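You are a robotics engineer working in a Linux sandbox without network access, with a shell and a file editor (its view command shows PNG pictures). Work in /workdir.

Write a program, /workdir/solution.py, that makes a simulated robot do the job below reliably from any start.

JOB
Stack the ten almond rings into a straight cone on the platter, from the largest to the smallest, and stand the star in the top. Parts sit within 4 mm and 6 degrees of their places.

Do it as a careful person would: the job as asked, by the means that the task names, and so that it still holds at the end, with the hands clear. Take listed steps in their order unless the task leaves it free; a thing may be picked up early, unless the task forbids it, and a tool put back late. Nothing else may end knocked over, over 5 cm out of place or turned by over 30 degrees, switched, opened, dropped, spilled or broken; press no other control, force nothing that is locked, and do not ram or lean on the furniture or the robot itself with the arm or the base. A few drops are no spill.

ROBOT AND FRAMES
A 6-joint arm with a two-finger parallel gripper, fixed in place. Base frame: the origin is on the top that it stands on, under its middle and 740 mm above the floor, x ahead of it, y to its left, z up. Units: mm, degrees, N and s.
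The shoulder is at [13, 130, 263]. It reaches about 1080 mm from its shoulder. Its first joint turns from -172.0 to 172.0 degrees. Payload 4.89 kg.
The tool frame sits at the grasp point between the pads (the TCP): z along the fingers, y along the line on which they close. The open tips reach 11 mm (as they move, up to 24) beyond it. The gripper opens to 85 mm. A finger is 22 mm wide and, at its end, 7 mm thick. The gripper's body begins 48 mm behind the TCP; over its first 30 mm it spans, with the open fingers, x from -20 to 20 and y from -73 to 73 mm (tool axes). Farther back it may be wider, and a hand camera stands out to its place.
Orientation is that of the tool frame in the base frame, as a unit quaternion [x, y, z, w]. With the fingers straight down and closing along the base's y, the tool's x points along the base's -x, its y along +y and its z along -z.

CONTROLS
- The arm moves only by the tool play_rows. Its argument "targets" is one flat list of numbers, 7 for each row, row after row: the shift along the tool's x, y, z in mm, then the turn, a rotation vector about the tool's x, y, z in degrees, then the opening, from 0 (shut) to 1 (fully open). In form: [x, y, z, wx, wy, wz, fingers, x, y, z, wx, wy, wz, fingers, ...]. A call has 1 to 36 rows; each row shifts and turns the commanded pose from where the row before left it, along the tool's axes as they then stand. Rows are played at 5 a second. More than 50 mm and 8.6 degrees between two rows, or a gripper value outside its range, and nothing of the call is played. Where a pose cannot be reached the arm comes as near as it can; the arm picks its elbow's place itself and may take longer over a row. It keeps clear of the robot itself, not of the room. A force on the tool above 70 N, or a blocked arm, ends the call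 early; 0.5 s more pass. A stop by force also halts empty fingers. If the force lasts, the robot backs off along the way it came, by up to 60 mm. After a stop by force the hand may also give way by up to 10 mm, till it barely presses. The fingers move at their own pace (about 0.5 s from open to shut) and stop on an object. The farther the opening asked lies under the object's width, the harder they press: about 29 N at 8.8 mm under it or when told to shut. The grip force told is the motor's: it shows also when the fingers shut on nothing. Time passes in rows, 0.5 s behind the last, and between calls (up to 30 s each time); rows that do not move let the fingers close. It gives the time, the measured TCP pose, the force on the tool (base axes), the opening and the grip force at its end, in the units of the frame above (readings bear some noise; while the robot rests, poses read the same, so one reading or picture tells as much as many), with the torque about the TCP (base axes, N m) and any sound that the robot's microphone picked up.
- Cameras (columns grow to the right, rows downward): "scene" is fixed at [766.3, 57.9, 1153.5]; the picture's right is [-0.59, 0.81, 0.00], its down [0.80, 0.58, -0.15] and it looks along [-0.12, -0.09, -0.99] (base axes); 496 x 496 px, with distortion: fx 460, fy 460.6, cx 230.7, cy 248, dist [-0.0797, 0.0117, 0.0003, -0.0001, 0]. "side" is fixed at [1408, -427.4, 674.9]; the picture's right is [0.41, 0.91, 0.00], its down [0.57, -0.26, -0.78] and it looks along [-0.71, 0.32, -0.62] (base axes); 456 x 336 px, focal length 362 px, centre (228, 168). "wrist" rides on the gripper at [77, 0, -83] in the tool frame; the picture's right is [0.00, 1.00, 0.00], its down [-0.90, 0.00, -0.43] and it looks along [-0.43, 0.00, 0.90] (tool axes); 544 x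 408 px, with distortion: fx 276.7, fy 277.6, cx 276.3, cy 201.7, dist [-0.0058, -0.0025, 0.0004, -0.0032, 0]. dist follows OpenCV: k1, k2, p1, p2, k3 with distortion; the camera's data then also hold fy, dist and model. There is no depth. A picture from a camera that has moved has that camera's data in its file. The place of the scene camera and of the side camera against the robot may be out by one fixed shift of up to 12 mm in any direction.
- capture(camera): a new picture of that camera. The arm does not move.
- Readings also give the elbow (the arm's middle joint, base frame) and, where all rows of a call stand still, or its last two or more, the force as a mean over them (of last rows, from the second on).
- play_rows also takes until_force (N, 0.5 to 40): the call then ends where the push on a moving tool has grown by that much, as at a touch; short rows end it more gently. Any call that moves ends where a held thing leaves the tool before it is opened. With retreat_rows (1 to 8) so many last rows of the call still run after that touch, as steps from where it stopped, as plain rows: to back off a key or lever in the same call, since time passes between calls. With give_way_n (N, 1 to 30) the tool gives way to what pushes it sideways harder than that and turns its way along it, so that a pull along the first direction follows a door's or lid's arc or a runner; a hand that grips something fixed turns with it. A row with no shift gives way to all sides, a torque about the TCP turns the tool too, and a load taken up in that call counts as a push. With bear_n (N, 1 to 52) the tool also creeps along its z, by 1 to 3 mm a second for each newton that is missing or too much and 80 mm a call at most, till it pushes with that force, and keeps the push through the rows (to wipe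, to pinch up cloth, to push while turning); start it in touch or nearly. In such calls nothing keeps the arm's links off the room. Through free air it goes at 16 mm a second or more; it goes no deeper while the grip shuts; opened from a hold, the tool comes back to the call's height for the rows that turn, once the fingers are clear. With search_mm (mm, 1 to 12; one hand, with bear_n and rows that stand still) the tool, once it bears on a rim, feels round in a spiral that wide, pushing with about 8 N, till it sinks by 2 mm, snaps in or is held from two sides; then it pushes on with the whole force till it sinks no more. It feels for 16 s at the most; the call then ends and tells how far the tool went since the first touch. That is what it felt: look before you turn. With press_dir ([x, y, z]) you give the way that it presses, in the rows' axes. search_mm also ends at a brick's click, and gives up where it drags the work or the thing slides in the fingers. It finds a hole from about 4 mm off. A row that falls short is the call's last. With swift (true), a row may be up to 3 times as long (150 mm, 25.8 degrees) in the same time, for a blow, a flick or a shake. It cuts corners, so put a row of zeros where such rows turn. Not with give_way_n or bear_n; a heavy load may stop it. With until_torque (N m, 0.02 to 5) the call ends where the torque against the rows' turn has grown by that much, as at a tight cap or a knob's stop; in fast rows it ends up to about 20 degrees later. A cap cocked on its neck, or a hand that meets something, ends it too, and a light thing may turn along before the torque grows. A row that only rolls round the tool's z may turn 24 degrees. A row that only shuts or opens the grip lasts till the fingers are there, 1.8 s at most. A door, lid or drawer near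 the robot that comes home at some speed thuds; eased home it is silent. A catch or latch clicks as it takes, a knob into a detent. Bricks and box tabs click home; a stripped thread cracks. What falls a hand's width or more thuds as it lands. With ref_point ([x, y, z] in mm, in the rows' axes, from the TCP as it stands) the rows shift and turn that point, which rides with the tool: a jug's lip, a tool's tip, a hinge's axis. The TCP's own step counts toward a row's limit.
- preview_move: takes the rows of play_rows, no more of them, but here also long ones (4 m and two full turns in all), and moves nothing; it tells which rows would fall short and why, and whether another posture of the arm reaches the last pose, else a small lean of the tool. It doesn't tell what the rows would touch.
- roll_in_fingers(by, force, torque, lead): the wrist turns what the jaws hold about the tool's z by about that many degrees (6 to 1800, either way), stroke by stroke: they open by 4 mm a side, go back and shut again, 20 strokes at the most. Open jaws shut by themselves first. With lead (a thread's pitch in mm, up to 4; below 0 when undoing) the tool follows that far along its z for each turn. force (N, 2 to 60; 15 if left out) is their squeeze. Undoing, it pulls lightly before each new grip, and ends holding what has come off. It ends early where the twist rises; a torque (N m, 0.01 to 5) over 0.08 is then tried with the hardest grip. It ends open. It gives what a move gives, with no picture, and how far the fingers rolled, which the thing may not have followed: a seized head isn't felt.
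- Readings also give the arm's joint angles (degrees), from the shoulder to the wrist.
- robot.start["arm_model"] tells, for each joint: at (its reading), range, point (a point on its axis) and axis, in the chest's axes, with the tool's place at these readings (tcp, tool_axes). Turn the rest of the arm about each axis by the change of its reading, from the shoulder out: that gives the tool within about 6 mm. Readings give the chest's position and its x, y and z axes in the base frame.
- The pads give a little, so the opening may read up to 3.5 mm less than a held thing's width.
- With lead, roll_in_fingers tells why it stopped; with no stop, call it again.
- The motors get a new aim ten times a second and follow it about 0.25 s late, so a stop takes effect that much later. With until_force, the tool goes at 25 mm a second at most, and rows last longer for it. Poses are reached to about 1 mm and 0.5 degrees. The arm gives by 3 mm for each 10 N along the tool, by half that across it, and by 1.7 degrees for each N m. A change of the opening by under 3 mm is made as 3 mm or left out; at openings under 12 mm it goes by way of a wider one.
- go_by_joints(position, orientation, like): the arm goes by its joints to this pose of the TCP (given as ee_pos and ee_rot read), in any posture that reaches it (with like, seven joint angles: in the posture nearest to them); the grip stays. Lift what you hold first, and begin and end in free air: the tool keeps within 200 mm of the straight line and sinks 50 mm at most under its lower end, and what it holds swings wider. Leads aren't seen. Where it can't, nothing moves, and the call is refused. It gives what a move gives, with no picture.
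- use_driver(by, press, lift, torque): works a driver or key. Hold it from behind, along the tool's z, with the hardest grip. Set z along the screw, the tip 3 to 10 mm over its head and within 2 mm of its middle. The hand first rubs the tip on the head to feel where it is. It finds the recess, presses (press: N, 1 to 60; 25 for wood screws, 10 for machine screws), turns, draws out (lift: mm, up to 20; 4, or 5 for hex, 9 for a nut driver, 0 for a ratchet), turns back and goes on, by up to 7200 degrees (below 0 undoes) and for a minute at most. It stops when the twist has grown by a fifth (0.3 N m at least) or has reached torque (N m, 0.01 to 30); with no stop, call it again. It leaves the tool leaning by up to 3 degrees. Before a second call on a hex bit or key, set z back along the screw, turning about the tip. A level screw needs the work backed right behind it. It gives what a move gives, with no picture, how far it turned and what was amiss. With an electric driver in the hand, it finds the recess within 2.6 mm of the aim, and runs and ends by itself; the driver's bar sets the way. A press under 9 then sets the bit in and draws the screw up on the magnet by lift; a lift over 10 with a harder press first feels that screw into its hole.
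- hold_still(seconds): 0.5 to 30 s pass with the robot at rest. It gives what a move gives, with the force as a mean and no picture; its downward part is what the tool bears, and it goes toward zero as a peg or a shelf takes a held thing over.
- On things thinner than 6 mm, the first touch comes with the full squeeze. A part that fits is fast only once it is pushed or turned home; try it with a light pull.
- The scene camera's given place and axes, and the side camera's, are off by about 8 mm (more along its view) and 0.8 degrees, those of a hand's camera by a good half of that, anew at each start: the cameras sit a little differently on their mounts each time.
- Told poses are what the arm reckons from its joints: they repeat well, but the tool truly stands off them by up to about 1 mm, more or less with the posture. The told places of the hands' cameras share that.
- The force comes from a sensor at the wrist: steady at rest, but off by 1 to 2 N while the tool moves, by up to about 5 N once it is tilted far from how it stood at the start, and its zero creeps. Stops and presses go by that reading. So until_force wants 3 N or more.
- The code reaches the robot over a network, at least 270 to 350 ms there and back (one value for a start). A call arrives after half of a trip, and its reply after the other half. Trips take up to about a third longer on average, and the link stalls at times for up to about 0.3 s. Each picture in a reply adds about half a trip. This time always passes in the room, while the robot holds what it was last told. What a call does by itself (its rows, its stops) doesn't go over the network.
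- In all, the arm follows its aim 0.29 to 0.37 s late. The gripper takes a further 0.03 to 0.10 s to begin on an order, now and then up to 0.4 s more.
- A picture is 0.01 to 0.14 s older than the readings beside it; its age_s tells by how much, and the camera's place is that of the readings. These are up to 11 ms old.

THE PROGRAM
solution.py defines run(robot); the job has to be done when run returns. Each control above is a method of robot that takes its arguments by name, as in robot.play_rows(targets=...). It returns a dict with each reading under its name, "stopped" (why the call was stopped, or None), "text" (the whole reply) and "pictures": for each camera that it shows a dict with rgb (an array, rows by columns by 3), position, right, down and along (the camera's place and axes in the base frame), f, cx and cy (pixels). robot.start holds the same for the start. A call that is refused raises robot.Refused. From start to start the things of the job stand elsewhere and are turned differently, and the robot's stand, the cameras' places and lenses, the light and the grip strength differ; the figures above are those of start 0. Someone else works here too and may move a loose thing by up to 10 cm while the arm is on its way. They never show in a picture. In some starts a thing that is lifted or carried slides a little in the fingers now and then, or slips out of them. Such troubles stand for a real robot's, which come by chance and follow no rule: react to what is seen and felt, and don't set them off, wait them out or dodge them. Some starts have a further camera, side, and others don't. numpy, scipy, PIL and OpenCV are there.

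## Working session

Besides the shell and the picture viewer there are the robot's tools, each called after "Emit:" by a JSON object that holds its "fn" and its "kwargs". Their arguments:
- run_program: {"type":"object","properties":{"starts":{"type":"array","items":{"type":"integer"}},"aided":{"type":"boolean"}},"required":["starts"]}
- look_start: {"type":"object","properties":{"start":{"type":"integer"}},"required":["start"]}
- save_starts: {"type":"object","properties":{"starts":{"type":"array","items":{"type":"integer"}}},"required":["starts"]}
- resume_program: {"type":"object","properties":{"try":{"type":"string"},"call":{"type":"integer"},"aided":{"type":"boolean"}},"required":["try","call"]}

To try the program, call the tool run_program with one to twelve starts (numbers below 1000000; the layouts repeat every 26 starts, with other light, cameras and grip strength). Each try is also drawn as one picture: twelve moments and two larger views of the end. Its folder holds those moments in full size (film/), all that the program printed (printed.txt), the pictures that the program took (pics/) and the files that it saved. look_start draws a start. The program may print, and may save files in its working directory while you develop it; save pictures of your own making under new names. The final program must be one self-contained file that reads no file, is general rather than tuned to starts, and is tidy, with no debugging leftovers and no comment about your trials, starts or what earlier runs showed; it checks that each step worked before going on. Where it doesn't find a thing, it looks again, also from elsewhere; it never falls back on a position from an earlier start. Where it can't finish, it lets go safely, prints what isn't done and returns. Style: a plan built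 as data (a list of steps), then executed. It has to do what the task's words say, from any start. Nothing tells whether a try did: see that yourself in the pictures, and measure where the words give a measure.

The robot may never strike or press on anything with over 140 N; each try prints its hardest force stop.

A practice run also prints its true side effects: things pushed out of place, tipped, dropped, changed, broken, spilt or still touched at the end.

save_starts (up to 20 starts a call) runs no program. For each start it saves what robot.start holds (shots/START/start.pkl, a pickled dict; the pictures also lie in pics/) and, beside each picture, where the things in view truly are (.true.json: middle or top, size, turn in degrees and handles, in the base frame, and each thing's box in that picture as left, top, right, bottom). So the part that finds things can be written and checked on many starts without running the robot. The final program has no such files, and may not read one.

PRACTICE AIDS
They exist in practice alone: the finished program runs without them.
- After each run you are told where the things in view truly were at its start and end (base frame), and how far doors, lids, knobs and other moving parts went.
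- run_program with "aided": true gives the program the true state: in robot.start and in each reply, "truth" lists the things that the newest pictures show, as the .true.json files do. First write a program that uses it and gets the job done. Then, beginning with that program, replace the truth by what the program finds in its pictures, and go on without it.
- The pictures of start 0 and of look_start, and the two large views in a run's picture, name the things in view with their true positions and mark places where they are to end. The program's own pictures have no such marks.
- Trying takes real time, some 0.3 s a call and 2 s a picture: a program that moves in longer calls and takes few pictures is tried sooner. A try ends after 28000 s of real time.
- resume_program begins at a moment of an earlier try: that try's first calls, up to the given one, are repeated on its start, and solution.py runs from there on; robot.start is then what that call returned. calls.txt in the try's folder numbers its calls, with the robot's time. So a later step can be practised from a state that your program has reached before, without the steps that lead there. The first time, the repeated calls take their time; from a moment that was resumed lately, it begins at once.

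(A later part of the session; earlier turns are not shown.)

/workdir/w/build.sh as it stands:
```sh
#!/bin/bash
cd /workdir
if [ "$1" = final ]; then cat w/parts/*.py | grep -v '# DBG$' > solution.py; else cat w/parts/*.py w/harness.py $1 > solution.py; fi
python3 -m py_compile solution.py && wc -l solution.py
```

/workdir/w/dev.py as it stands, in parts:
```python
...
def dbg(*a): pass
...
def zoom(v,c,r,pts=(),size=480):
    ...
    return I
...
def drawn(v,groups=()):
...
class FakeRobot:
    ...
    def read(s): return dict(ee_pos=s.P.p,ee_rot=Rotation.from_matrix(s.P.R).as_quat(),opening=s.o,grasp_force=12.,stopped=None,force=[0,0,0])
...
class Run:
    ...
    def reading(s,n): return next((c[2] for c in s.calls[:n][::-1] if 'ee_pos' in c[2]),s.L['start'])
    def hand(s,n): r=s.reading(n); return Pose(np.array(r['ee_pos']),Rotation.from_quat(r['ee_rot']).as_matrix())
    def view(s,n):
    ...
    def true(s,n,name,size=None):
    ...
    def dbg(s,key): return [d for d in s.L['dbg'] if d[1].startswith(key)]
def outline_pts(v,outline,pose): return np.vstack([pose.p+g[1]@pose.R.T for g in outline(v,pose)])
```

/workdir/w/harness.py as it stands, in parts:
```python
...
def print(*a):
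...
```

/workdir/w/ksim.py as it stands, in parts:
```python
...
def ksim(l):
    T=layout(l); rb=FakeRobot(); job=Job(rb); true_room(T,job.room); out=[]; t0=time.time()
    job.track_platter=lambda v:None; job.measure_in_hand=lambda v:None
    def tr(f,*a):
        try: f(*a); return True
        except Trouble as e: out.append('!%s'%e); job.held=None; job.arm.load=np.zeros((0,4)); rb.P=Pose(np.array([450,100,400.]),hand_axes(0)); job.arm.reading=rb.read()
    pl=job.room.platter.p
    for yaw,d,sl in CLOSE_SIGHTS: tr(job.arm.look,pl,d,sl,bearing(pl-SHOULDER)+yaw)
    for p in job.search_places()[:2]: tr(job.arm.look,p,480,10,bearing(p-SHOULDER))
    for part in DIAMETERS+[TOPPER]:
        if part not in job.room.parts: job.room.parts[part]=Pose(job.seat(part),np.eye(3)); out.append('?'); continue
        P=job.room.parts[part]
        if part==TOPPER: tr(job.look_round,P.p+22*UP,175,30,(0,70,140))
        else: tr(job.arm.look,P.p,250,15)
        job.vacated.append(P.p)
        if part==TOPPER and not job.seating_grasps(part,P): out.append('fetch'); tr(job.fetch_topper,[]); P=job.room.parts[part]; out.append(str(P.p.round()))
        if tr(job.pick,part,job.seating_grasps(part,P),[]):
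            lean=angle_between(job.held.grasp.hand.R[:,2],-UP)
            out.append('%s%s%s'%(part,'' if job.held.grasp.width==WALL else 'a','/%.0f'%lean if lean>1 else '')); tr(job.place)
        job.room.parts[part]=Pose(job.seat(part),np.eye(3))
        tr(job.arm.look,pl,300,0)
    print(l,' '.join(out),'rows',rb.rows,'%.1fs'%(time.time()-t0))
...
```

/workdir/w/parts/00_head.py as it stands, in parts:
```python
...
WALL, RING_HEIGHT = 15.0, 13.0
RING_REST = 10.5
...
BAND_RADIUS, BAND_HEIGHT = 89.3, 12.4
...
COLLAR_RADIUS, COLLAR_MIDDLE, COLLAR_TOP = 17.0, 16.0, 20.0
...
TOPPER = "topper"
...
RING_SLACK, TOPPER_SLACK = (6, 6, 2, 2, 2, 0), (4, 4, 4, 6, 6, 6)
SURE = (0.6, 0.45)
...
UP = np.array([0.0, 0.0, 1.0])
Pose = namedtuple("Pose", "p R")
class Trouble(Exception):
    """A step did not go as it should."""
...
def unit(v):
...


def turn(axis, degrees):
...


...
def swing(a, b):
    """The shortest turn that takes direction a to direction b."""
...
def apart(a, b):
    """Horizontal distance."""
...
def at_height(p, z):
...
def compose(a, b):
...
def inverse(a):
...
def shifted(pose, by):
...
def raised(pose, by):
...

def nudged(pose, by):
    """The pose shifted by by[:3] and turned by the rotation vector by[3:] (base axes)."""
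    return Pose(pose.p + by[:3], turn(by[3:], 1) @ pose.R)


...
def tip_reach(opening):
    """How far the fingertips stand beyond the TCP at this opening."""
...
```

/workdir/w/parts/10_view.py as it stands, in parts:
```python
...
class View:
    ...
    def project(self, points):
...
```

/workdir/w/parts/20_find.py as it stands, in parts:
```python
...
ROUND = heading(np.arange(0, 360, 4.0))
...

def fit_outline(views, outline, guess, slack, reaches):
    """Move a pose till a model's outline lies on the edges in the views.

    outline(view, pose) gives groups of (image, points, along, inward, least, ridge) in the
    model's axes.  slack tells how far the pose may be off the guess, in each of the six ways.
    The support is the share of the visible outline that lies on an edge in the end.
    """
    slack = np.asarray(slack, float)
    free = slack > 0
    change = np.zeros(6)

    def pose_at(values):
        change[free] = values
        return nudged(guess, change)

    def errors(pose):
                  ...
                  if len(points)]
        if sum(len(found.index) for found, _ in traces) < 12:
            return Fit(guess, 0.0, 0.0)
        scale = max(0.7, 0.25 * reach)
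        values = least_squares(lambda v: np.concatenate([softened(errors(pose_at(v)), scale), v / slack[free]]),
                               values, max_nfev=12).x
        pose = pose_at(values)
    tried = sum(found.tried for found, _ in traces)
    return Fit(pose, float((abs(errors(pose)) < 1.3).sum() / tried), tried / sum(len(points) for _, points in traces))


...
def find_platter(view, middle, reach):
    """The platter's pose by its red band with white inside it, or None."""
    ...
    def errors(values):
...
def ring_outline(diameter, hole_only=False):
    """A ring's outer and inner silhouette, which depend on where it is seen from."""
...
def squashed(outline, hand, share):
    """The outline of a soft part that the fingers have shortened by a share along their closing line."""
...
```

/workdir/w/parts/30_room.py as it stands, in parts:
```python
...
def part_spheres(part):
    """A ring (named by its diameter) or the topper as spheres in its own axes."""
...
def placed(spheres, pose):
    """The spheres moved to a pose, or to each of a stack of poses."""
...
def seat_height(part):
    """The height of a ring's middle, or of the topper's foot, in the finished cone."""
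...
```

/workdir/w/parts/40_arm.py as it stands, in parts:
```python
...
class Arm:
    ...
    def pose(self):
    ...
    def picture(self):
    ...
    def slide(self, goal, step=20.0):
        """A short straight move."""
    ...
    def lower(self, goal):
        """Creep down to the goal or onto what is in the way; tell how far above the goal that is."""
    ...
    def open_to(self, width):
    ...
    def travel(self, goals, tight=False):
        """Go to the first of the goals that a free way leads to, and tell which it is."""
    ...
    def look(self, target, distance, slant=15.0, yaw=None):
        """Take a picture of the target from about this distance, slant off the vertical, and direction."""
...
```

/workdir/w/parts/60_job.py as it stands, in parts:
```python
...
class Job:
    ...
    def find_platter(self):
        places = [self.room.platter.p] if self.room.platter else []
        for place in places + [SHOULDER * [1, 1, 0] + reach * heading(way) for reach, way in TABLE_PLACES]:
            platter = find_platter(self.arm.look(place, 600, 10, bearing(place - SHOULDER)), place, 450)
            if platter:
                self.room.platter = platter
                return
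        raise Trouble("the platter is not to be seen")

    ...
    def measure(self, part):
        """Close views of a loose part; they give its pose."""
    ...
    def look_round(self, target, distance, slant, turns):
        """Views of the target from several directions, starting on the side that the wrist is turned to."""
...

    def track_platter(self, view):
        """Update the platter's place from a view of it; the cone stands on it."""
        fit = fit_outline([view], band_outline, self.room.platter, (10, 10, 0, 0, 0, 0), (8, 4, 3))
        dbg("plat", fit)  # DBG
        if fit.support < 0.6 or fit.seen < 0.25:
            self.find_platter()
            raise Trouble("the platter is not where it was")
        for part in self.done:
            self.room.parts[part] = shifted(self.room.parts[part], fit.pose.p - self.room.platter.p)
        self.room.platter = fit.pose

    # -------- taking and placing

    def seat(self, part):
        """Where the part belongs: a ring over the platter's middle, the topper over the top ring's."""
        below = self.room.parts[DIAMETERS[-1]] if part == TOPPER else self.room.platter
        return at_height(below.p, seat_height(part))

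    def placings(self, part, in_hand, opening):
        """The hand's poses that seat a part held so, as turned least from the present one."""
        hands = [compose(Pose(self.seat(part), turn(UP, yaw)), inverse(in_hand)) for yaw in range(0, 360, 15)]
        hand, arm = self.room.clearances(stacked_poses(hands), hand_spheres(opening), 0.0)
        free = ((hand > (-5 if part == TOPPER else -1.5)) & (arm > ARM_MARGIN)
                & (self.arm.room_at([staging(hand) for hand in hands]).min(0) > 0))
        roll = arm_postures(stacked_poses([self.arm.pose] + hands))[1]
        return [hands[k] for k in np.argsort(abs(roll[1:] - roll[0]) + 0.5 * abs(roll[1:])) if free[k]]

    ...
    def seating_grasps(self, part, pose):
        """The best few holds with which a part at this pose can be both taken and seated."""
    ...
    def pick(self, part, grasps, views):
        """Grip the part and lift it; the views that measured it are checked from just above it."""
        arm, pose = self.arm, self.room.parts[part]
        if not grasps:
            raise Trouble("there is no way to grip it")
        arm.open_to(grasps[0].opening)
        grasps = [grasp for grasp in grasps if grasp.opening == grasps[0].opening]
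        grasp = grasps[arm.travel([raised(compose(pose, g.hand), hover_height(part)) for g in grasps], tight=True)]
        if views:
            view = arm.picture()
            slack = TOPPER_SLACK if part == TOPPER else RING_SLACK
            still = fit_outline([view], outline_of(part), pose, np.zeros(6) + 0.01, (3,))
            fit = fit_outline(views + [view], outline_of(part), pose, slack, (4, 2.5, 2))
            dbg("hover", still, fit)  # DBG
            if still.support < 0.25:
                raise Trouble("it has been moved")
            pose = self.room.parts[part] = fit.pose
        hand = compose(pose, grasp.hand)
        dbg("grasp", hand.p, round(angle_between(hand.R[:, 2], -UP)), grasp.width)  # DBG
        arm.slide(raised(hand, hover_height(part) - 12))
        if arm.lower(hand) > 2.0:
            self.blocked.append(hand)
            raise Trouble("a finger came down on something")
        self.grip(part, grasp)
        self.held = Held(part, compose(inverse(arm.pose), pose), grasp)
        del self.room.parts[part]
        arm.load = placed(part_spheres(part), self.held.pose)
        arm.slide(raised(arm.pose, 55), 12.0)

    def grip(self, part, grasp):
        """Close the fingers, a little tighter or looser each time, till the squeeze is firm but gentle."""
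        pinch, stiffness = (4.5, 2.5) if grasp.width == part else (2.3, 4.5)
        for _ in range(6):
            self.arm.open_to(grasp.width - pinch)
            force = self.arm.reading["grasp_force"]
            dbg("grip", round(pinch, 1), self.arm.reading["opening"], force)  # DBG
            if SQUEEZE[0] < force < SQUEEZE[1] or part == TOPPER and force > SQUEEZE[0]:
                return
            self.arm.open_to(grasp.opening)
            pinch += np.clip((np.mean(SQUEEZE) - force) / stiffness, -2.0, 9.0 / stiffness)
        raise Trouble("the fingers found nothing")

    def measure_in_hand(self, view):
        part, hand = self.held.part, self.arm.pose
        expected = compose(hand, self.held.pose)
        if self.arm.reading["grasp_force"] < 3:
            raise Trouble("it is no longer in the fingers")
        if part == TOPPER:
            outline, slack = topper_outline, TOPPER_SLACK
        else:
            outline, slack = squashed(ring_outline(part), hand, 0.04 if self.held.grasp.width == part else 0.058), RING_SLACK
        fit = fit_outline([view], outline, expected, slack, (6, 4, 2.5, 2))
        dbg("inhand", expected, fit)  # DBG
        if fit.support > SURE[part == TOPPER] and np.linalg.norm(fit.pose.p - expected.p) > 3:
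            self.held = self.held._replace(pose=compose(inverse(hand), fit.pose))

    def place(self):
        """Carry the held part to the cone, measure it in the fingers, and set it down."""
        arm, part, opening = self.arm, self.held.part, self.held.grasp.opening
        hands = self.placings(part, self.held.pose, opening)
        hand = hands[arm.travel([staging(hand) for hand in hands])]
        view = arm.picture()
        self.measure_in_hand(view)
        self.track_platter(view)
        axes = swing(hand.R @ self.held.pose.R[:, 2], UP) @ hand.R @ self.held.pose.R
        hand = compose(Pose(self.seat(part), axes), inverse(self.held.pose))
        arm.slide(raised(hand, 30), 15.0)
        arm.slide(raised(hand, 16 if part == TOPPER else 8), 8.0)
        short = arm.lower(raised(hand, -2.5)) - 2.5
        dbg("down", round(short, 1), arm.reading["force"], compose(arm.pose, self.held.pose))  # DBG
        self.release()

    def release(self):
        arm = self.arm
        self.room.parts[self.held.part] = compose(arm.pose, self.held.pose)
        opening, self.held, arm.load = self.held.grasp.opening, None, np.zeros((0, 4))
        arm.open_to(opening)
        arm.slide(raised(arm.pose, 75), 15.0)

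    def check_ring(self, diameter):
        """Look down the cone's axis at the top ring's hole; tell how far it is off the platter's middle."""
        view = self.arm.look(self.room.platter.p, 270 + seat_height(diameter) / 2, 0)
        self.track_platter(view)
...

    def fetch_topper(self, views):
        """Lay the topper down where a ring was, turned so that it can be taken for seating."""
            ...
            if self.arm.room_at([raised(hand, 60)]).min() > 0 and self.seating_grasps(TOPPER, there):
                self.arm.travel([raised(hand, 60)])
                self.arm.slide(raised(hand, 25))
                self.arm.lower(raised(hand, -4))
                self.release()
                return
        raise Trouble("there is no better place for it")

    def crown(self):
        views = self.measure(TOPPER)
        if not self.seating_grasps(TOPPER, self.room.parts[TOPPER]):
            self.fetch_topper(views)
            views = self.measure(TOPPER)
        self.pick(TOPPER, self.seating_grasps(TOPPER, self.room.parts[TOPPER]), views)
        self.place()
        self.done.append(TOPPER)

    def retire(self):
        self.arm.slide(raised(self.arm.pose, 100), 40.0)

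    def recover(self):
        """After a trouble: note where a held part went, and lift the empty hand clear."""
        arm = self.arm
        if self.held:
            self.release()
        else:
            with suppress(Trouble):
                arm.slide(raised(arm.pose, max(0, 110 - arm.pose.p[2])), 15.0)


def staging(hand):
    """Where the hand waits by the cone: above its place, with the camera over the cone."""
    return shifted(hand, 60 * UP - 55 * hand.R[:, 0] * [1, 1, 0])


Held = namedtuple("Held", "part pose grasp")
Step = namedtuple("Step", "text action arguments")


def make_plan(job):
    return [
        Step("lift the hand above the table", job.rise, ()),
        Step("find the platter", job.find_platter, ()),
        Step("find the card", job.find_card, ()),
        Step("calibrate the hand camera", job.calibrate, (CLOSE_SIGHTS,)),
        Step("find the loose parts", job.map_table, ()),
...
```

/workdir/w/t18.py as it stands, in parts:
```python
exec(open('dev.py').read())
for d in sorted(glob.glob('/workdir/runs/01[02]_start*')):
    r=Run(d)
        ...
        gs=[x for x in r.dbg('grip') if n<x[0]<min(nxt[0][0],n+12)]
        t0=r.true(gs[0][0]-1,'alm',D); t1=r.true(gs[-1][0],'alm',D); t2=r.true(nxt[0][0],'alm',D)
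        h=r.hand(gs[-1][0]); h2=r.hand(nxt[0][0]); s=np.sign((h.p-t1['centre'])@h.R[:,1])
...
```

```bash
cd /workdir/w; sed -i 's/01\[02\]_start/012_start/; s/        t0=r.true/        if not gs: continue\n        t0=r.true/' t18.py; python3 t18.py
```

```text
012_start52 34 142 ang 285 before -0.0 gripped -0.5 staged -0.6 tilt 1 ['2.3 14.4 4.4', '4.2 14.0 16.0']
012_start52 54 132 ang 271 before 0.9 gripped -0.1 staged -0.7 tilt 0 ['2.3 14.0 4.0', '4.3 14.0 10.9']
012_start52 74 122 ang 223 before 0.2 gripped -0.8 staged -0.6 tilt 0 ['2.3 15.1 11.1']
012_start52 92 112 ang 159 before 0.4 gripped -0.3 staged -0.7 tilt 0 ['2.3 15.7 11.0']
012_start52 110 102 ang 150 before 1.3 gripped -0.7 staged -1.3 tilt 1 ['2.3 15.1 8.8', '3.2 15.1 15.2']
012_start52 130 92 ang 269 before -0.7 gripped -0.7 staged -0.4 tilt 1 ['2.3 15.7 11.1']
012_start52 148 82 ang  76 before -0.1 gripped -1.0 staged -0.9 tilt 1 ['2.3 16.0 10.9']
012_start53 34 142 ang 300 before 0.2 gripped -0.7 staged -0.0 tilt 0 ['2.3 14.3 7.3', '3.6 14.3 10.9']
012_start53 54 132 ang 293 before -0.2 gripped -1.2 staged -0.6 tilt 0 ['2.3 15.2 10.5']
012_start53 72 122 ang 140 before 0.5 gripped -0.5 staged -0.6 tilt 0 ['2.3 15.2 8.3', '3.3 14.7 14.2']
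012_start53 92 112 ang  53 before 0.1 gripped -0.9 staged -1.1 tilt 0 ['2.3 15.2 6.7', '3.7 14.7 14.5']
012_start53 112 102 ang  35 before -0.1 gripped -1.1 staged -1.7 tilt 0 ['2.3 15.2 6.8', '3.7 14.7 14.8']
012_start53 132 92 ang  83 before -0.6 gripped -0.9 staged -1.6 tilt 1 ['2.3 15.6 10.8']
012_start53 150 82 ang  94 before -0.5 gripped -1.5 staged -1.7 tilt 0 ['2.3 16.1 15.2']
012_start53 205 72 ang 120 before 0.8 gripped -0.6 staged 0.1 tilt 0 ['2.3 14.1 3.3', '4.3 13.6 9.9']
012_start54 34 142 ang 301 before 0.7 gripped -0.2 staged -0.4 tilt 0 ['2.3 14.0 5.0', '4.1 13.7 9.8']
012_start54 51 142 ang 183 before -2.1 gripped -6.2 staged -6.7 tilt 0 ['2.3 15.2 7.4', '3.5 14.8 12.3']
012_start54 68 142 ang 330 before 0.6 gripped -1.2 staged -0.7 tilt 0 ['2.3 14.4 5.7', '3.9 14.0 10.3']
012_start54 85 142 ang 182 before -1.6 gripped -5.7 staged -6.7 tilt 0 ['2.3 14.8 9.1', '3.2 14.8 11.5']
012_start54 105 132 ang 161 before 0.6 gripped -0.2 staged -1.0 tilt 2 ['2.3 15.2 8.7', '3.3 15.2 13.2']
012_start54 125 122 ang 274 before -0.2 gripped -0.2 staged -0.3 tilt 1 ['2.3 15.2 9.9']
012_start54 143 112 ang 159 before 0.0 gripped 0.0 staged -0.0 tilt 0 ['2.3 15.6 9.1', '3.2 15.2 13.5']
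012_start54 163 102 ang 171 before 0.4 gripped -0.6 staged -1.1 tilt 1 ['2.3 15.2 7.1', '3.6 14.8 14.2']
012_start54 183 92 ang  37 before 0.3 gripped -0.9 staged -0.9 tilt 1 ['2.3 15.6 10.3']
012_start54 194 92 ang  37 before 0.5 gripped -0.7 staged -0.9 tilt 1 ['2.3 15.6 11.3']
012_start54 212 82 ang  96 before 0.1 gripped -0.9 staged -0.7 tilt 1 ['2.3 16.0 13.3']
012_start54 223 82 ang 112 before -0.5 gripped -0.2 staged -0.7 tilt 1 ['2.3 16.0 13.8']
```

```bash
cd /workdir/w; cat > t19.py <<'E'
exec(open('dev.py').read())
r=Run('/workdir/runs/012_start53')
for n in (266,269,272,273,275,296,299,302,323,326,329): 
    t=r.true(n,'star'); print(n,t['centre'],t['tilt'],t['yaw'],t['foot_top_z'],r.hand(n).p,r.hand(n).R[:,2])
for n in (168,173,176): t=r.true(n,'alm',72); print(n,t['centre'],t['tilt'])
ims=[drawn(r.view(n),[(at_height([646.8,-31.8],BAND_HEIGHT)+BAND_RADIUS*ROUND[::3],(0,255,0))]) for n in (176,275)]
z=[]
for key,n in (('hover',269),('inhand',275),('inhand',302)):
    d=[x for x in r.dbg(key) if x[0]==n][0]; P=Pose(*d[2][2]); v=r.view(n); print(P.p+33*P.R[:,2],P.R[:,2])
    z.append(zoom(v,P.p+30*P.R[:,2],50,[(v.project(outline_pts(v,topper_outline,P)),(0,255,0))],362))
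cv2.imwrite('m1.png',np.vstack([np.hstack(ims)[:,:1086],np.hstack(z)]))
E
python3 t19.py
```

```text
266 [383.0, 413.0, 13.0] 107 -143.0 [-17.0, 42.0] [400.  395.1 112. ] [ 0.22 -0.07 -0.97]
269 [383.0, 413.0, 13.0] 107 -143.0 [-17.0, 42.0] [381.9 412.2 100.1] [ 0.4  -0.53 -0.75]
272 [383.0, 413.0, 13.0] 107 -143.0 [-17.0, 42.0] [384.1 413.2  27.6] [ 0.28 -0.59 -0.76]
273 [383.0, 412.0, 67.0] 107 -143.0 [38.0, 97.0] [383.9 413.4  82.4] [ 0.28 -0.59 -0.76]
275 [657.0, -50.0, 218.0] 3 -172.0 [184.0, 251.0] [663.4 -62.8 212.8] [-0.4   0.85 -0.35]
296 [505.0, 5.0, 14.0] 102 -177.0 [-13.0, 41.0] [505.5   0.9  99.2] [ 0.05 -0.5  -0.87]
299 [505.0, 0.0, 15.0] 103 -177.0 [-11.0, 41.0] [504.4   0.8  30.3] [ 0.08 -0.5  -0.87]
302 [655.0, -52.0, 215.0] 4 -152.0 [181.0, 249.0] [659.4 -66.6 213.6] [-0.33  0.88 -0.34]
323 [456.0, 76.0, 17.0] 107 -132.0 [-13.0, 46.0] [458.1  76.7 103.7] [ 0.38 -0.52 -0.77]
326 [456.0, 76.0, 17.0] 108 -133.0 [-13.0, 47.0] [457.4  77.6  32.3] [ 0.36 -0.5  -0.78]
329 [652.0, -54.0, 219.0] 0 -163.0 [185.0, 252.0] [656.  -68.3 213.9] [-0.23  0.91 -0.34]
168 [1078.0, -201.0, 10.0] 5
173 [1080.0, -202.0, 10.0] 5
176 [685.0, -53.0, 166.0] 1
[382.09 412.96  11.42] [-0.51  0.79 -0.34]
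[656.47 -48.34 215.85] [ 0.08 -0.16  0.98]
[653.26 -49.74 212.67] [ 0.02 -0.07  1.  ]
```

View /workdir/w/m1.png

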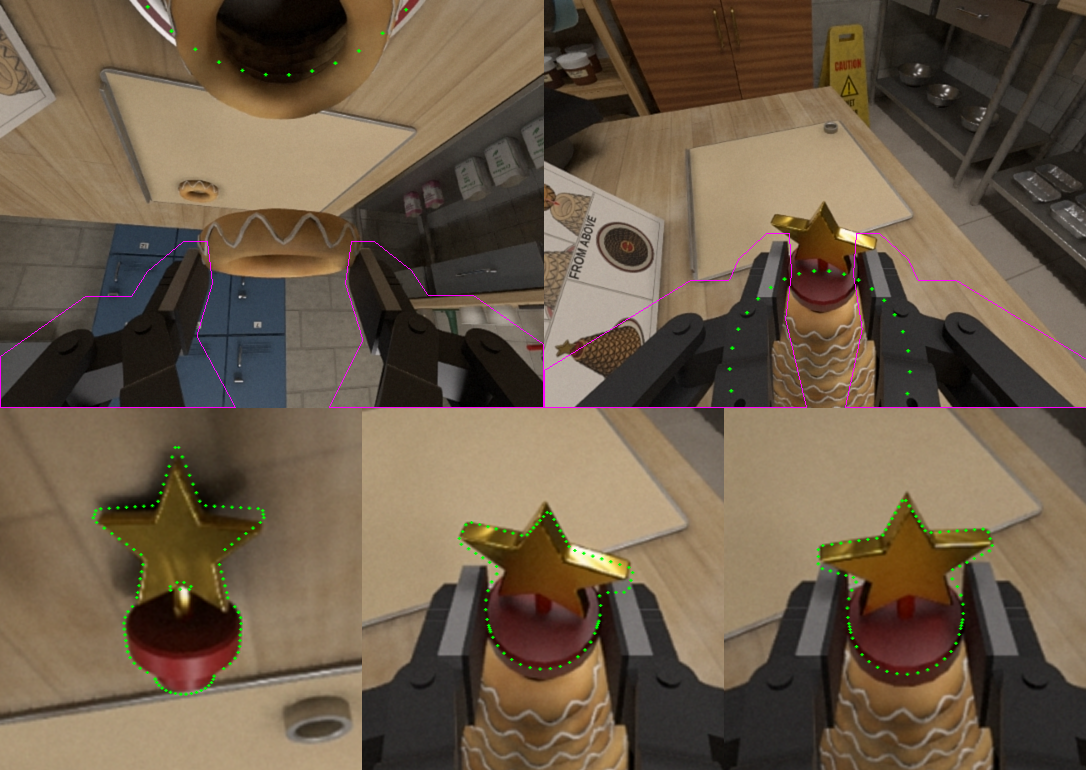

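```bash
cd /workdir/w; python3 - <<'E'
import re
def sub(f,a,b,n=1):
    s=open('parts/'+f).read(); assert s.count(a)>=1,(f,a); open('parts/'+f,'w').write(s.replace(a,b) if n==0 else s.replace(a,b,n))
sub('00_head.py','''def nudged(pose, by):
    """The pose shifted by by[:3] and turned by the rotation vector by[3:] (base axes)."""
    return Pose(pose.p + by[:3], turn(by[3:], 1) @ pose.R)''','''def nudged(pose, by, frame):
    """The pose turned about a frame's origin by the rotation vector by[3:] and shifted by by[:3], in its axes."""
    return compose(compose(frame, Pose(by[:3], turn(by[3:], 1))), compose(inverse(frame), pose))''')
sub('20_find.py','def fit_outline(views, outline, guess, slack, reaches):','def fit_outline(views, outline, guess, slack, reaches, frame=None, tolerance=1.3):')
sub('20_find.py','''in each of the six ways.
    The support is the share of the visible outline that lies on an edge in the end.
    """
''','''in each of the six ways of
    the frame.  The support is the share of the visible outline that ends within the tolerance
    (in pixels) of an edge.
    """
    frame = frame or Pose(guess.p, np.eye(3))
''')
sub('20_find.py','return nudged(guess, change)','return nudged(guess, change, frame)')
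sub('20_find.py','(abs(errors(pose)) < 1.3)','(abs(errors(pose)) < tolerance)')
s=open('parts/60_job.py').read()
a=s.index('    def track_platter'); b=s.index('    # -------- taking and placing')
s=s[:a]+'''    def track_platter(self, view):
        """Update the place of the platter, and of the cone on it; tell whether the view shows it."""
        fit = fit_outline([view], band_outline, self.room.platter, (10, 10, 0, 0, 0, 0), (8, 4, 3))
        dbg("plat", fit)  # DBG
        if fit.support < 0.6 or fit.seen < 0.25:
            return False
        self.move_platter(fit.pose)
        return True

    def move_platter(self, pose):
        for part in self.done:
            self.room.parts[part] = shifted(self.room.parts[part], pose.p - self.room.platter.p)
        self.room.platter = pose

    def look_at_cone(self, height):
        """A view down the cone's axis, wherever the platter now stands."""
        for _ in range(3):
            before = self.room.platter.p
            view = self.arm.look(before, 270 + height / 2, 0)
            if not self.track_platter(view):
                self.find_platter()
            elif apart(before, self.room.platter.p) < 5:
                return view
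        raise Trouble("the platter could not be measured")

'''+s[b:]
s=s.replace('''                self.room.platter = platter
                return
''','''                self.move_platter(platter)
                return
''')
a=s.index('        self.grip(part, grasp)'); b=s.index('    def grip(')
s=s[:a]+'''        self.grip(part, grasp)
        self.held = Held(part, centred(compose(inverse(arm.pose), pose), part, grasp), grasp, pose)
        del self.room.parts[part]
        arm.load = placed(part_spheres(part), self.held.pose)
        arm.slide(raised(arm.pose, 55), 12.0)

'''+s[b:]
a=s.index('    def measure_in_hand'); b=s.index('    def fetch_topper')
s=s[:a]+'''    def measure_in_hand(self, view):
        """Take note if the held part has slid or swung in the fingers."""
        part, hand = self.held.part, self.arm.pose
        expected = compose(hand, self.held.pose)
        if self.arm.reading["grasp_force"] < 2:
            raise Trouble("it is no longer in the fingers")
        closing, axis = hand.R[:, 1], expected.R[:, 2]
        across = unit(np.cross(closing, axis))
        frame = Pose(hand.p + tip_reach(self.held.grasp.width) * 0.8 * hand.R[:, 2],
                     np.column_stack([across, closing, np.cross(across, closing)]))
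        if part == TOPPER:
            outline, slack = topper_outline, (3, 0.3, 3, 0.5, 6, 6)
        elif self.held.grasp.width == part:
            outline, slack = squashed(ring_outline(part), hand, 0.04), (4, 1, 4, 1, 4, 0)
        else:
            outline, slack = squashed(ring_outline(part), hand, 0.058), (4, 1, 2, 6, 4, 0)
        still = fit_outline([view], outline, expected, np.zeros(6) + 0.01, (3,))
        fit = fit_outline([view], outline, expected, slack, (6, 4, 2.5, 2), frame)
        dbg("inhand", expected, fit, round(still.support, 2))  # DBG
        if fit.support > SURE[part == TOPPER] and np.linalg.norm(fit.pose.p - expected.p) > 3 and part != TOPPER:
            self.held = self.held._replace(pose=compose(inverse(hand), fit.pose))

    def stage(self):
        """Carry the held part to above the cone; give the hand's pose that would seat it."""
        hands = self.placings(self.held.part, self.held.pose, self.held.grasp.opening)
        if not hands:
            self.put_back()
            raise Trouble("it cannot be seated as it is held")
        return hands[self.arm.travel([staging(hand) for hand in hands])]

    def place(self, allowance=0.0):
        """Set the held part on the cone, aiming off along the fingers' closing line by the allowance."""
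        arm, part = self.arm, self.held.part
        hand = self.stage()
        view = arm.picture()
        if not self.track_platter(view):
            self.look_at_cone(seat_height(part))
            hand = self.stage()
            view = arm.picture()
        self.measure_in_hand(view)
        axes = swing(hand.R @ self.held.pose.R[:, 2], UP) @ hand.R @ self.held.pose.R
        hand = compose(Pose(self.seat(part) + allowance * hand.R[:, 1], axes), inverse(self.held.pose))
        arm.slide(raised(hand, 30), 15.0)
        arm.slide(raised(hand, 16 if part == TOPPER else 8), 8.0)
        short = arm.lower(raised(hand, -2.5)) - 2.5
        dbg("down", round(short, 1), arm.reading["force"], compose(arm.pose, self.held.pose))  # DBG
        if part == TOPPER and short > 4:
            raise Trouble("the peg has not gone in")
        self.release()

    def release(self):
        arm = self.arm
        self.room.parts[self.held.part] = compose(arm.pose, self.held.pose)
        opening, self.held, arm.load = self.held.grasp.opening, None, np.zeros((0, 4))
        arm.open_to(opening)
        arm.slide(raised(arm.pose, 75), 15.0)

    def set_down(self, pose):
        """Lower the held part to this pose on the table, and let go."""
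        hand = compose(pose, inverse(self.held.pose))
        self.arm.travel([raised(hand, 60)], tight=True)
        self.arm.slide(raised(hand, 25))
        self.arm.lower(raised(hand, -8))
        self.release()

    def put_back(self):
        self.set_down(self.held.origin)

    def check_ring(self, diameter):
        """Look at the top ring's hole; tell how far it is off the platter's middle."""
        view = self.look_at_cone(seat_height(diameter))
        guess = Pose(self.seat(diameter), np.eye(3))
        fit = fit_outline([view], ring_outline(diameter, hole_only=True), guess, (10, 10, 0, 0, 0, 0), (8, 4, 2.5),
                          tolerance=2.2)
        dbg("check", fit, round(apart(fit.pose.p, guess.p), 1))  # DBG
        if fit.support < 0.6:
            raise Trouble("the ring is not on the cone")
        self.room.parts[diameter] = Pose(fit.pose.p, self.room.parts[diameter].R)
        return fit.pose.p - guess.p

    def stack(self, diameter):
        """Put a ring on the cone, and set it again with the same hold till it lies in the middle."""
        if not self.held:
            views = self.measure(diameter)
            self.vacated.append(self.room.parts[diameter].p)
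            self.pick(diameter, self.seating_grasps(diameter, self.room.parts[diameter]), views)
        grasp, allowance = self.held.grasp, 0.0
        for _ in range(4):
            self.place(allowance)
            closing = self.arm.pose.R[:, 1]
            miss = self.check_ring(diameter)
            if np.linalg.norm(miss) < 2.2:
                self.done.append(diameter)
                return
            allowance -= miss @ closing
            self.pick(diameter, [grasp], [])
        raise Trouble("it will not stay in the middle")

'''+s[b:]
s=s.replace('''                self.arm.travel([raised(hand, 60)])
                self.arm.slide(raised(hand, 25))
                self.arm.lower(raised(hand, -4))
                self.release()
                return''','''                self.set_down(there)
                return''')
a=s.index('    def crown'); b=s.index('    def retire')
s=s[:a]+'''    def crown(self):
        if self.held:
            self.put_back()
        views = self.measure(TOPPER)
        if not self.seating_grasps(TOPPER, self.room.parts[TOPPER]):
            self.fetch_topper(views)
            views = self.measure(TOPPER)
        self.pick(TOPPER, self.seating_grasps(TOPPER, self.room.parts[TOPPER]), views)
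        self.place()
        guess = self.room.parts[TOPPER]
        views = self.look_round(guess.p + 22 * UP, 175, 35, (0, 70, 140))
        dbg("crown", guess, fit_outline(views, topper_outline, guess, TOPPER_SLACK, (5, 3, 2)))  # DBG
        self.done.append(TOPPER)

'''+s[b:]
a=s.index('    def recover'); b=s.index('def staging')
s=s[:a]+'''    def recover(self):
        """After a trouble: note where a lost part fell, and lift the hand clear."""
        arm = self.arm
        if self.held and arm.reading["grasp_force"] < 2:
            fallen = compose(arm.pose, self.held.pose)
            dbg("lost", self.held.part, fallen)  # DBG
            self.room.parts[self.held.part] = Pose(at_height(fallen.p, RING_REST), np.eye(3))
            self.held, arm.load = None, np.zeros((0, 4))
        with suppress(Trouble):
            arm.slide(raised(arm.pose, max(25, 110 - arm.pose.p[2])), 15.0)


def centred(in_hand, part, grasp):
    """A part's pose in the tool's axes once the closing fingers have drawn it to their middle."""
    planned = inverse(grasp.hand)
    if part == TOPPER:
        spot = COLLAR_MIDDLE * UP
        axes = swing(in_hand.R[:, 2], in_hand.R[:, 2] * [1, 0, 1] + planned.R[:, 2] * [0, 1, 0]) @ in_hand.R
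        collar = (in_hand.p + in_hand.R @ spot) * [1, 0, 1] + (planned.p + planned.R @ spot) * [0, 1, 0]
        return Pose(collar - axes @ spot, axes)
    offset = planned.p[1] - 0.7 * np.sign(planned.p[1]) * (grasp.width == WALL)
    return Pose(np.array([in_hand.p[0], offset, in_hand.p[2]]), in_hand.R)


'''+s[b:]
s=s.replace('"part pose grasp")','"part pose grasp origin")')
open('parts/60_job.py','w').write(s)
sub('60_job.py','''        for part in self.done:
            self.room.parts[part] = shifted(self.room.parts[part], pose.p''','''        for part in self.done:
            self.room.parts[part] = shifted(self.room.parts[part], pose.p''')
E
sed -i 's/job.track_platter=lambda v:None/job.track_platter=lambda v:True/' ksim.py; python3 ksim.py 0 1 | cut -c1-200; ./build.sh
```

```text
0 142 132/20 122 112 102 92 82 72a/10 62a 52a/28 toppera rows 1023 4.0s
1 142 132 122 112 102 92 82 72a/35 62a 52a toppera/60 rows 1053 3.9s
1298 solution.py
```

Emit:
{"fn": "run_program", "kwargs": {"starts": [55,56,57,58,59,60,61,62], "aided": true}}

```text
start 55: the program ran to its end; ended at 499 s after 256 calls; force stops 0; side effects: none; picture: runs/014_start55/film.png
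truly, at the start (base frame, mm): red rimmed platter middle [526.0, -8.0, 7.0], turned 40.0 degrees; almond ring middle [760.0, -265.0, 10.0], turned 135.0 degrees; almond ring middle [257.0, 209.0, 10.0], turned 175.0 degrees; almond ring middle [477.0, 227.0, 10.0], turned -148.0 degrees; almond ring middle [642.0, -161.0, 10.0], turned -114.0 degrees; almond ring middle [370.0, 101.0, 10.0], turned -74.0 degrees; almond ring middle [795.0, -61.0, 10.0], turned 169.0 degrees; almond ring middle [365.0, 304.0, 10.0], turned 0.0 degrees; almond ring middle [943.0, -99.0, 9.0], turned 104.0 degrees; almond ring middle [760.0, -265.0, 10.0], turned 71.0 degrees; almond ring middle [257.0, 209.0, 10.0], turned 111.0 degrees; star topper middle [390.0, 453.0, 33.0], turned -45.0 degrees; lined cookie sheet middle [360.0, 217.0, 7.0], turned 138.0 degrees; leaflet middle [384.0, -222.0, 133.0], turned 136.0 degrees; lined cookie sheet middle [764.0, -163.0, 7.0], turned 135.0 degrees
truly, at the end (base frame, mm): red rimmed platter middle [526.0, -8.0, 7.0], turned 40.0 degrees; almond ring middle [525.0, -9.0, 14.0], turned 149.0 degrees; almond ring middle [527.0, -9.0, 27.0], turned 130.0 degrees; almond ring middle [527.0, -9.0, 40.0], turned -177.0 degrees; almond ring middle [526.0, -8.0, 53.0], turned -99.0 degrees; almond ring middle [527.0, -9.0, 66.0], turned -89.0 degrees; almond ring middle [528.0, -9.0, 79.0], turned 171.0 degrees; almond ring middle [528.0, -9.0, 92.0], turned -43.0 degrees; almond ring middle [527.0, -8.0, 105.0], turned 104.0 degrees; almond ring middle [527.0, -9.0, 118.0], turned 86.0 degrees; almond ring middle [527.0, -8.0, 131.0], turned 81.0 degrees; star topper middle [526.0, -7.0, 159.0], turned -106.0 degrees; leaflet middle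 [384.0, -222.0, 133.0], turned 136.0 degrees; lined cookie sheet middle [360.0, 217.0, 7.0], turned 138.0 degrees; lined cookie sheet middle [764.0, -163.0, 7.0], turned 135.0 degrees
256 The cone is stacked and the star stands in its top.

start 56: the program ran to its end; ended at 498 s after 262 calls; force stops 0; side effects: none; picture: runs/014_start56/film.png
truly, at the start (base frame, mm): red rimmed platter middle [402.0, -374.0, 7.0], turned 2.0 degrees; almond ring middle [400.0, -725.0, 10.0], turned 90.0 degrees; almond ring middle [391.0, -29.0, 10.0], turned 132.0 degrees; almond ring middle [564.0, -167.0, 10.0], turned 169.0 degrees; almond ring middle [390.0, -568.0, 10.0], turned -159.0 degrees; almond ring middle [400.0, -186.0, 10.0], turned -117.0 degrees; almond ring middle [605.0, -589.0, 10.0], turned 105.0 degrees; almond ring middle [535.0, -34.0, 10.0], turned -43.0 degrees; almond ring middle [550.0, -817.0, 9.0], turned 41.0 degrees; almond ring middle [536.0, -695.0, 10.0], turned -177.0 degrees; almond ring middle [391.0, -29.0, 10.0], turned 68.0 degrees; star topper middle [587.0, 58.0, 37.0], turned -150.0 degrees; leaflet middle [164.0, -356.0, 133.0], turned 87.0 degrees; lined cookie sheet middle [472.0, -95.0, 7.0], turned 95.0 degrees
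truly, at the end (base frame, mm): red rimmed platter middle [402.0, -374.0, 7.0], turned 2.0 degrees; almond ring middle [402.0, -374.0, 14.0], turned 103.0 degrees; almond ring middle [403.0, -375.0, 27.0], turned 102.0 degrees; almond ring middle [403.0, -374.0, 40.0], turned 139.0 degrees; almond ring middle [402.0, -373.0, 53.0], turned -145.0 degrees; almond ring middle [404.0, -376.0, 66.0], turned -131.0 degrees; almond ring middle [404.0, -376.0, 79.0], turned 105.0 degrees; almond ring middle [403.0, -376.0, 92.0], turned -87.0 degrees; almond ring middle [403.0, -375.0, 105.0], turned 57.0 degrees; almond ring middle [402.0, -375.0, 118.0], turned -177.0 degrees; almond ring middle [402.0, -374.0, 131.0], turned 38.0 degrees; star topper middle [402.0, -374.0, 159.0], turned 150.0 degrees; leaflet middle [164.0, -356.0, 133.0], turned 87.0 degrees; lined cookie sheet middle [472.0, -95.0, 7.0], turned 95.0 degrees; lined cookie sheet middle [475.0, -655.0, 7.0], turned 90.0 degrees
262 The cone is stacked and the star stands in its top.

start 57: the program ran to its end; ended at 539 s after 278 calls; force stops 0; side effects: none; picture: runs/014_start57/film.png
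truly, at the start (base frame, mm): red rimmed platter middle [506.0, -103.0, 7.0], turned 135.0 degrees; almond ring middle [725.0, -371.0, 10.0], turned 135.0 degrees; almond ring middle [227.0, 104.0, 10.0], turned 175.0 degrees; almond ring middle [447.0, 120.0, 10.0], turned -148.0 degrees; almond ring middle [607.0, -267.0, 10.0], turned -114.0 degrees; almond ring middle [340.0, -6.0, 10.0], turned -74.0 degrees; almond ring middle [769.0, -87.0, 10.0], turned -61.0 degrees; almond ring middle [336.0, 198.0, 10.0], turned 0.0 degrees; almond ring middle [909.0, -242.0, 10.0], turned -155.0 degrees; almond ring middle [725.0, -371.0, 10.0], turned 71.0 degrees; almond ring middle [227.0, 104.0, 10.0], turned 111.0 degrees; star topper middle [422.0, 278.0, 33.0], turned 115.0 degrees; leaflet middle [318.0, -292.0, 133.0], turned 134.0 degrees; lined cookie sheet middle [331.0, 111.0, 7.0], turned 138.0 degrees; lined cookie sheet middle [728.0, -269.0, 7.0], turned 135.0 degrees
truly, at the end (base frame, mm): red rimmed platter middle [506.0, -103.0, 7.0], turned 135.0 degrees; almond ring middle [506.0, -102.0, 14.0], turned 150.0 degrees; almond ring middle [507.0, -103.0, 27.0], turned 142.0 degrees; almond ring middle [506.0, -102.0, 40.0], turned -178.0 degrees; almond ring middle [505.0, -102.0, 53.0], turned -100.0 degrees; almond ring middle [507.0, -103.0, 66.0], turned -73.0 degrees; almond ring middle [506.0, -102.0, 79.0], turned -62.0 degrees; almond ring middle [507.0, -102.0, 92.0], turned -45.0 degrees; almond ring middle [507.0, -103.0, 105.0], turned -155.0 degrees; almond ring middle [507.0, -103.0, 118.0], turned 87.0 degrees; almond ring middle [507.0, -101.0, 131.0], turned 81.0 degrees; star topper middle [506.0, -100.0, 159.0], turned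 75.0 degrees; leaflet middle [318.0, -292.0, 133.0], turned 134.0 degrees; lined cookie sheet middle [331.0, 111.0, 7.0], turned 138.0 degrees; lined cookie sheet middle [728.0, -269.0, 7.0], turned 135.0 degrees
278 The cone is stacked and the star stands in its top.

start 58: the program ran to its end; ended at 559 s after 300 calls; force stops 0; side effects: none; picture: runs/014_start58/film.png
truly, at the start (base frame, mm): red rimmed platter middle [506.0, -32.0, 7.0], turned 135.0 degrees; almond ring middle [732.0, -290.0, 10.0], turned 133.0 degrees; almond ring middle [212.0, 168.0, 10.0], turned 171.0 degrees; almond ring middle [433.0, 169.0, 10.0], turned -152.0 degrees; almond ring middle [617.0, -183.0, 10.0], turned -116.0 degrees; almond ring middle [333.0, 27.0, 10.0], turned 131.0 degrees; almond ring middle [753.0, -42.0, 10.0], turned -70.0 degrees; almond ring middle [327.0, 255.0, 10.0], turned -4.0 degrees; almond ring middle [925.0, -221.0, 10.0], turned 157.0 degrees; almond ring middle [732.0, -290.0, 10.0], turned 69.0 degrees; almond ring middle [212.0, 168.0, 10.0], turned 107.0 degrees; star topper middle [259.0, 421.0, 13.0], turned -125.0 degrees; leaflet middle [315.0, -223.0, 133.0], turned 135.0 degrees; lined cookie sheet middle [738.0, -188.0, 7.0], turned 133.0 degrees; lined cookie sheet middle [316.0, 168.0, 7.0], turned 134.0 degrees
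truly, at the end (base frame, mm): red rimmed platter middle [506.0, -32.0, 7.0], turned 135.0 degrees; almond ring middle [505.0, -36.0, 14.0], turned 148.0 degrees; almond ring middle [508.0, -32.0, 27.0], turned 152.0 degrees; almond ring middle [505.0, -32.0, 40.0], turned 177.0 degrees; almond ring middle [506.0, -32.0, 53.0], turned -101.0 degrees; almond ring middle [507.0, -32.0, 66.0], turned 132.0 degrees; almond ring middle [507.0, -32.0, 79.0], turned -70.0 degrees; almond ring middle [507.0, -32.0, 92.0], turned -49.0 degrees; almond ring middle [507.0, -33.0, 105.0], turned 158.0 degrees; almond ring middle [506.0, -33.0, 118.0], turned 85.0 degrees; almond ring middle [507.0, -32.0, 131.0], turned 77.0 degrees; star topper middle [507.0, -33.0, 159.0], turned 27.0 degrees; leaflet middle [315.0, -223.0, 133.0], turned 135.0 degrees; lined cookie sheet middle [316.0, 168.0, 7.0], turned 134.0 degrees; lined cookie sheet middle [738.0, -188.0, 7.0], turned 133.0 degrees
268 stand the star in the top: it has been moved
300 The cone is stacked and the star stands in its top.

start 59: the program ran to its end; ended at 470 s after 262 calls; force stops 0; side effects: none; picture: runs/014_start59/film.png
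truly, at the start (base frame, mm): red rimmed platter middle [506.0, -32.0, 7.0], turned 135.0 degrees; almond ring middle [716.0, -310.0, 10.0], turned 135.0 degrees; almond ring middle [238.0, 192.0, 10.0], turned 172.0 degrees; almond ring middle [458.0, 196.0, 10.0], turned -151.0 degrees; almond ring middle [621.0, -166.0, 10.0], turned 125.0 degrees; almond ring middle [344.0, 77.0, 10.0], turned -77.0 degrees; almond ring middle [770.0, -59.0, 10.0], turned 86.0 degrees; almond ring middle [351.0, 280.0, 10.0], turned -3.0 degrees; almond ring middle [877.0, -152.0, 10.0], turned -139.0 degrees; almond ring middle [716.0, -310.0, 10.0], turned 71.0 degrees; almond ring middle [238.0, 192.0, 10.0], turned 108.0 degrees; star topper middle [296.0, 376.0, 33.0], turned 156.0 degrees; leaflet middle [325.0, -212.0, 133.0], turned 135.0 degrees; lined cookie sheet middle [342.0, 193.0, 7.0], turned 135.0 degrees; lined cookie sheet middle [720.0, -207.0, 7.0], turned 135.0 degrees
truly, at the end (base frame, mm): red rimmed platter middle [506.0, -32.0, 7.0], turned 135.0 degrees; almond ring middle [506.0, -31.0, 14.0], turned 149.0 degrees; almond ring middle [506.0, -32.0, 27.0], turned 127.0 degrees; almond ring middle [506.0, -32.0, 40.0], turned 179.0 degrees; almond ring middle [506.0, -32.0, 53.0], turned 141.0 degrees; almond ring middle [505.0, -32.0, 66.0], turned -93.0 degrees; almond ring middle [506.0, -31.0, 79.0], turned 86.0 degrees; almond ring middle [506.0, -31.0, 92.0], turned -49.0 degrees; almond ring middle [505.0, -32.0, 105.0], turned -139.0 degrees; almond ring middle [505.0, -32.0, 118.0], turned 86.0 degrees; almond ring middle [503.0, -32.0, 131.0], turned 61.0 degrees; star topper middle [504.0, -31.0, 159.0], turned 104.0 degrees;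 leaflet middle [325.0, -212.0, 133.0], turned 135.0 degrees; lined cookie sheet middle [342.0, 193.0, 7.0], turned 135.0 degrees; lined cookie sheet middle [720.0, -207.0, 7.0], turned 135.0 degrees
262 The cone is stacked and the star stands in its top.

start 60: the program ran to its end; ended at 685 s after 317 calls; force stops 0; side effects: none; picture: runs/014_start60/film.png
truly, at the start (base frame, mm): red rimmed platter middle [576.0, -103.0, 7.0], turned 135.0 degrees; almond ring middle [795.0, -371.0, 10.0], turned 135.0 degrees; almond ring middle [287.0, 95.0, 10.0], turned 175.0 degrees; almond ring middle [507.0, 113.0, 10.0], turned -148.0 degrees; almond ring middle [677.0, -267.0, 10.0], turned -114.0 degrees; almond ring middle [406.0, -29.0, 10.0], turned 33.0 degrees; almond ring middle [782.0, -178.0, 10.0], turned -143.0 degrees; almond ring middle [395.0, 191.0, 10.0], turned 0.0 degrees; almond ring middle [950.0, -240.0, 10.0], turned 54.0 degrees; almond ring middle [795.0, -371.0, 10.0], turned 71.0 degrees; almond ring middle [287.0, 95.0, 10.0], turned 111.0 degrees; star topper middle [428.0, 349.0, 33.0], turned -75.0 degrees; lined cookie sheet middle [391.0, 103.0, 7.0], turned 138.0 degrees
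truly, at the end (base frame, mm): red rimmed platter middle [576.0, -103.0, 7.0], turned 135.0 degrees; almond ring middle [577.0, -103.0, 14.0], turned 151.0 degrees; almond ring middle [577.0, -103.0, 27.0], turned 160.0 degrees; almond ring middle [577.0, -103.0, 40.0], turned -177.0 degrees; almond ring middle [577.0, -103.0, 53.0], turned -98.0 degrees; almond ring middle [577.0, -103.0, 66.0], turned 32.0 degrees; almond ring middle [578.0, -102.0, 79.0], turned -143.0 degrees; almond ring middle [578.0, -103.0, 92.0], turned -29.0 degrees; almond ring middle [577.0, -103.0, 105.0], turned 50.0 degrees; almond ring middle [576.0, -103.0, 118.0], turned 87.0 degrees; almond ring middle [648.0, -100.0, 33.0], turned 77.0 degrees; star topper middle [428.0, 349.0, 33.0], turned -75.0 degrees; leaflet middle [386.0, -293.0, 133.0], turned 135.0 degrees
217 stack the 52 mm ring: stopped in row 4: the held thing left the tool; the commanded pose is now the measured one
240 stack the 52 mm ring: it is not to be seen
259 stack the 52 mm ring: it is not to be seen
278 stack the 52 mm ring: it is not to be seen
297 stack the 52 mm ring: it is not to be seen
316 stack the 52 mm ring: it is not to be seen
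317 Not done: stack the 52 mm ring; stand the star in the top; take the hand clear

start 61: the program ran to its end; ended at 575 s after 300 calls; force stops 0; side effects: none; picture: runs/014_start61/film.png
truly, at the start (base frame, mm): red rimmed platter middle [605.0, -11.0, 7.0], turned 45.0 degrees; almond ring middle [336.0, -230.0, 10.0], turned 45.0 degrees; almond ring middle [819.0, 263.0, 10.0], turned 81.0 degrees; almond ring middle [822.0, 42.0, 10.0], turned 118.0 degrees; almond ring middle [440.0, -112.0, 10.0], turned 156.0 degrees; almond ring middle [703.0, 157.0, 10.0], turned -168.0 degrees; almond ring middle [506.0, -323.0, 10.0], turned -140.0 degrees; almond ring middle [907.0, 149.0, 10.0], turned -94.0 degrees; almond ring middle [458.0, -441.0, 10.0], turned -16.0 degrees; almond ring middle [336.0, -230.0, 10.0], turned -19.0 degrees; almond ring middle [819.0, 263.0, 10.0], turned 17.0 degrees; star topper middle [989.0, 220.0, 33.0], turned 133.0 degrees; leaflet middle [468.0, 220.0, 133.0], turned 43.0 degrees; lined cookie sheet middle [820.0, 159.0, 7.0], turned 44.0 degrees
truly, at the end (base frame, mm): red rimmed platter middle [605.0, -11.0, 7.0], turned 45.0 degrees; almond ring middle [603.0, -11.0, 14.0], turned 87.0 degrees; almond ring middle [606.0, -12.0, 27.0], turned 51.0 degrees; almond ring middle [606.0, -12.0, 40.0], turned 120.0 degrees; almond ring middle [606.0, -11.0, 53.0], turned 171.0 degrees; almond ring middle [606.0, -12.0, 66.0], turned 176.0 degrees; almond ring middle [607.0, -11.0, 79.0], turned -111.0 degrees; almond ring middle [607.0, -11.0, 92.0], turned -111.0 degrees; almond ring middle [606.0, -9.0, 105.0], turned 29.0 degrees; almond ring middle [606.0, -9.0, 118.0], turned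 29.0 degrees; almond ring middle [606.0, -10.0, 131.0], turned -10.0 degrees; star topper middle [606.0, -10.0, 159.0], turned 119.0 degrees; leaflet middle [468.0, 220.0, 133.0], turned 43.0 degrees; lined cookie sheet middle [820.0, 159.0, 7.0], turned 44.0 degrees; lined cookie sheet middle [438.0, -233.0, 7.0], turned 45.0 degrees
251 stand the star in the top: the peg has not gone in
270 stand the star in the top: a finger came down on something
300 The cone is stacked and the star stands in its top.

start 62: the program ran to its end; ended at 565 s after 292 calls; force stops 0; side effects: none; picture: runs/014_start62/film.png
truly, at the start (base frame, mm): red rimmed platter middle [571.0, -32.0, 7.0], turned 136.0 degrees; almond ring middle [800.0, -301.0, 10.0], turned 135.0 degrees; almond ring middle [315.0, 205.0, 10.0], turned 169.0 degrees; almond ring middle [592.0, 226.0, 10.0], turned 49.0 degrees; almond ring middle [698.0, -166.0, 10.0], turned -58.0 degrees; almond ring middle [417.0, 85.0, 10.0], turned -80.0 degrees; almond ring middle [861.0, -73.0, 10.0], turned 110.0 degrees; almond ring middle [433.0, 288.0, 10.0], turned -6.0 degrees; almond ring middle [998.0, -184.0, 10.0], turned -83.0 degrees; almond ring middle [800.0, -301.0, 10.0], turned 71.0 degrees; almond ring middle [315.0, 205.0, 10.0], turned 105.0 degrees; star topper middle [356.0, 441.0, 13.0], turned 40.0 degrees; leaflet middle [373.0, -165.0, 133.0], turned 134.0 degrees; sweet bun middle [107.0, -542.0, 286.0]; chocolate cookie middle [131.0, -547.0, 119.0], turned 129.0 degrees; cherry cookie middle [63.0, -488.0, 119.0], turned 147.0 degrees
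truly, at the end (base frame, mm): red rimmed platter middle [571.0, -32.0, 7.0], turned 136.0 degrees; almond ring middle [572.0, -33.0, 14.0], turned 150.0 degrees; almond ring middle [573.0, -32.0, 27.0], turned 140.0 degrees; almond ring middle [572.0, -32.0, 40.0], turned 20.0 degrees; almond ring middle [572.0, -32.0, 53.0], turned -58.0 degrees; almond ring middle [572.0, -32.0, 66.0], turned -94.0 degrees; almond ring middle [572.0, -32.0, 79.0], turned 109.0 degrees; almond ring middle [573.0, -32.0, 92.0], turned -36.0 degrees; almond ring middle [572.0, -33.0, 105.0], turned -82.0 degrees; almond ring middle [571.0, -33.0, 118.0], turned 87.0 degrees; almond ring middle [572.0, -35.0, 131.0], turned 76.0 degrees; star topper middle [573.0, -34.0, 159.0], turned -133.0 degrees; leaflet middle [373.0, -165.0, 133.0], turned 134.0 degrees; lined cookie sheet middle [419.0, 201.0, 7.0], turned 132.0 degrees; lined cookie sheet middle [804.0, -198.0, 7.0], turned 135.0 degrees
251 stand the star in the top: the peg has not gone in
292 The cone is stacked and the star stands in its top.
```

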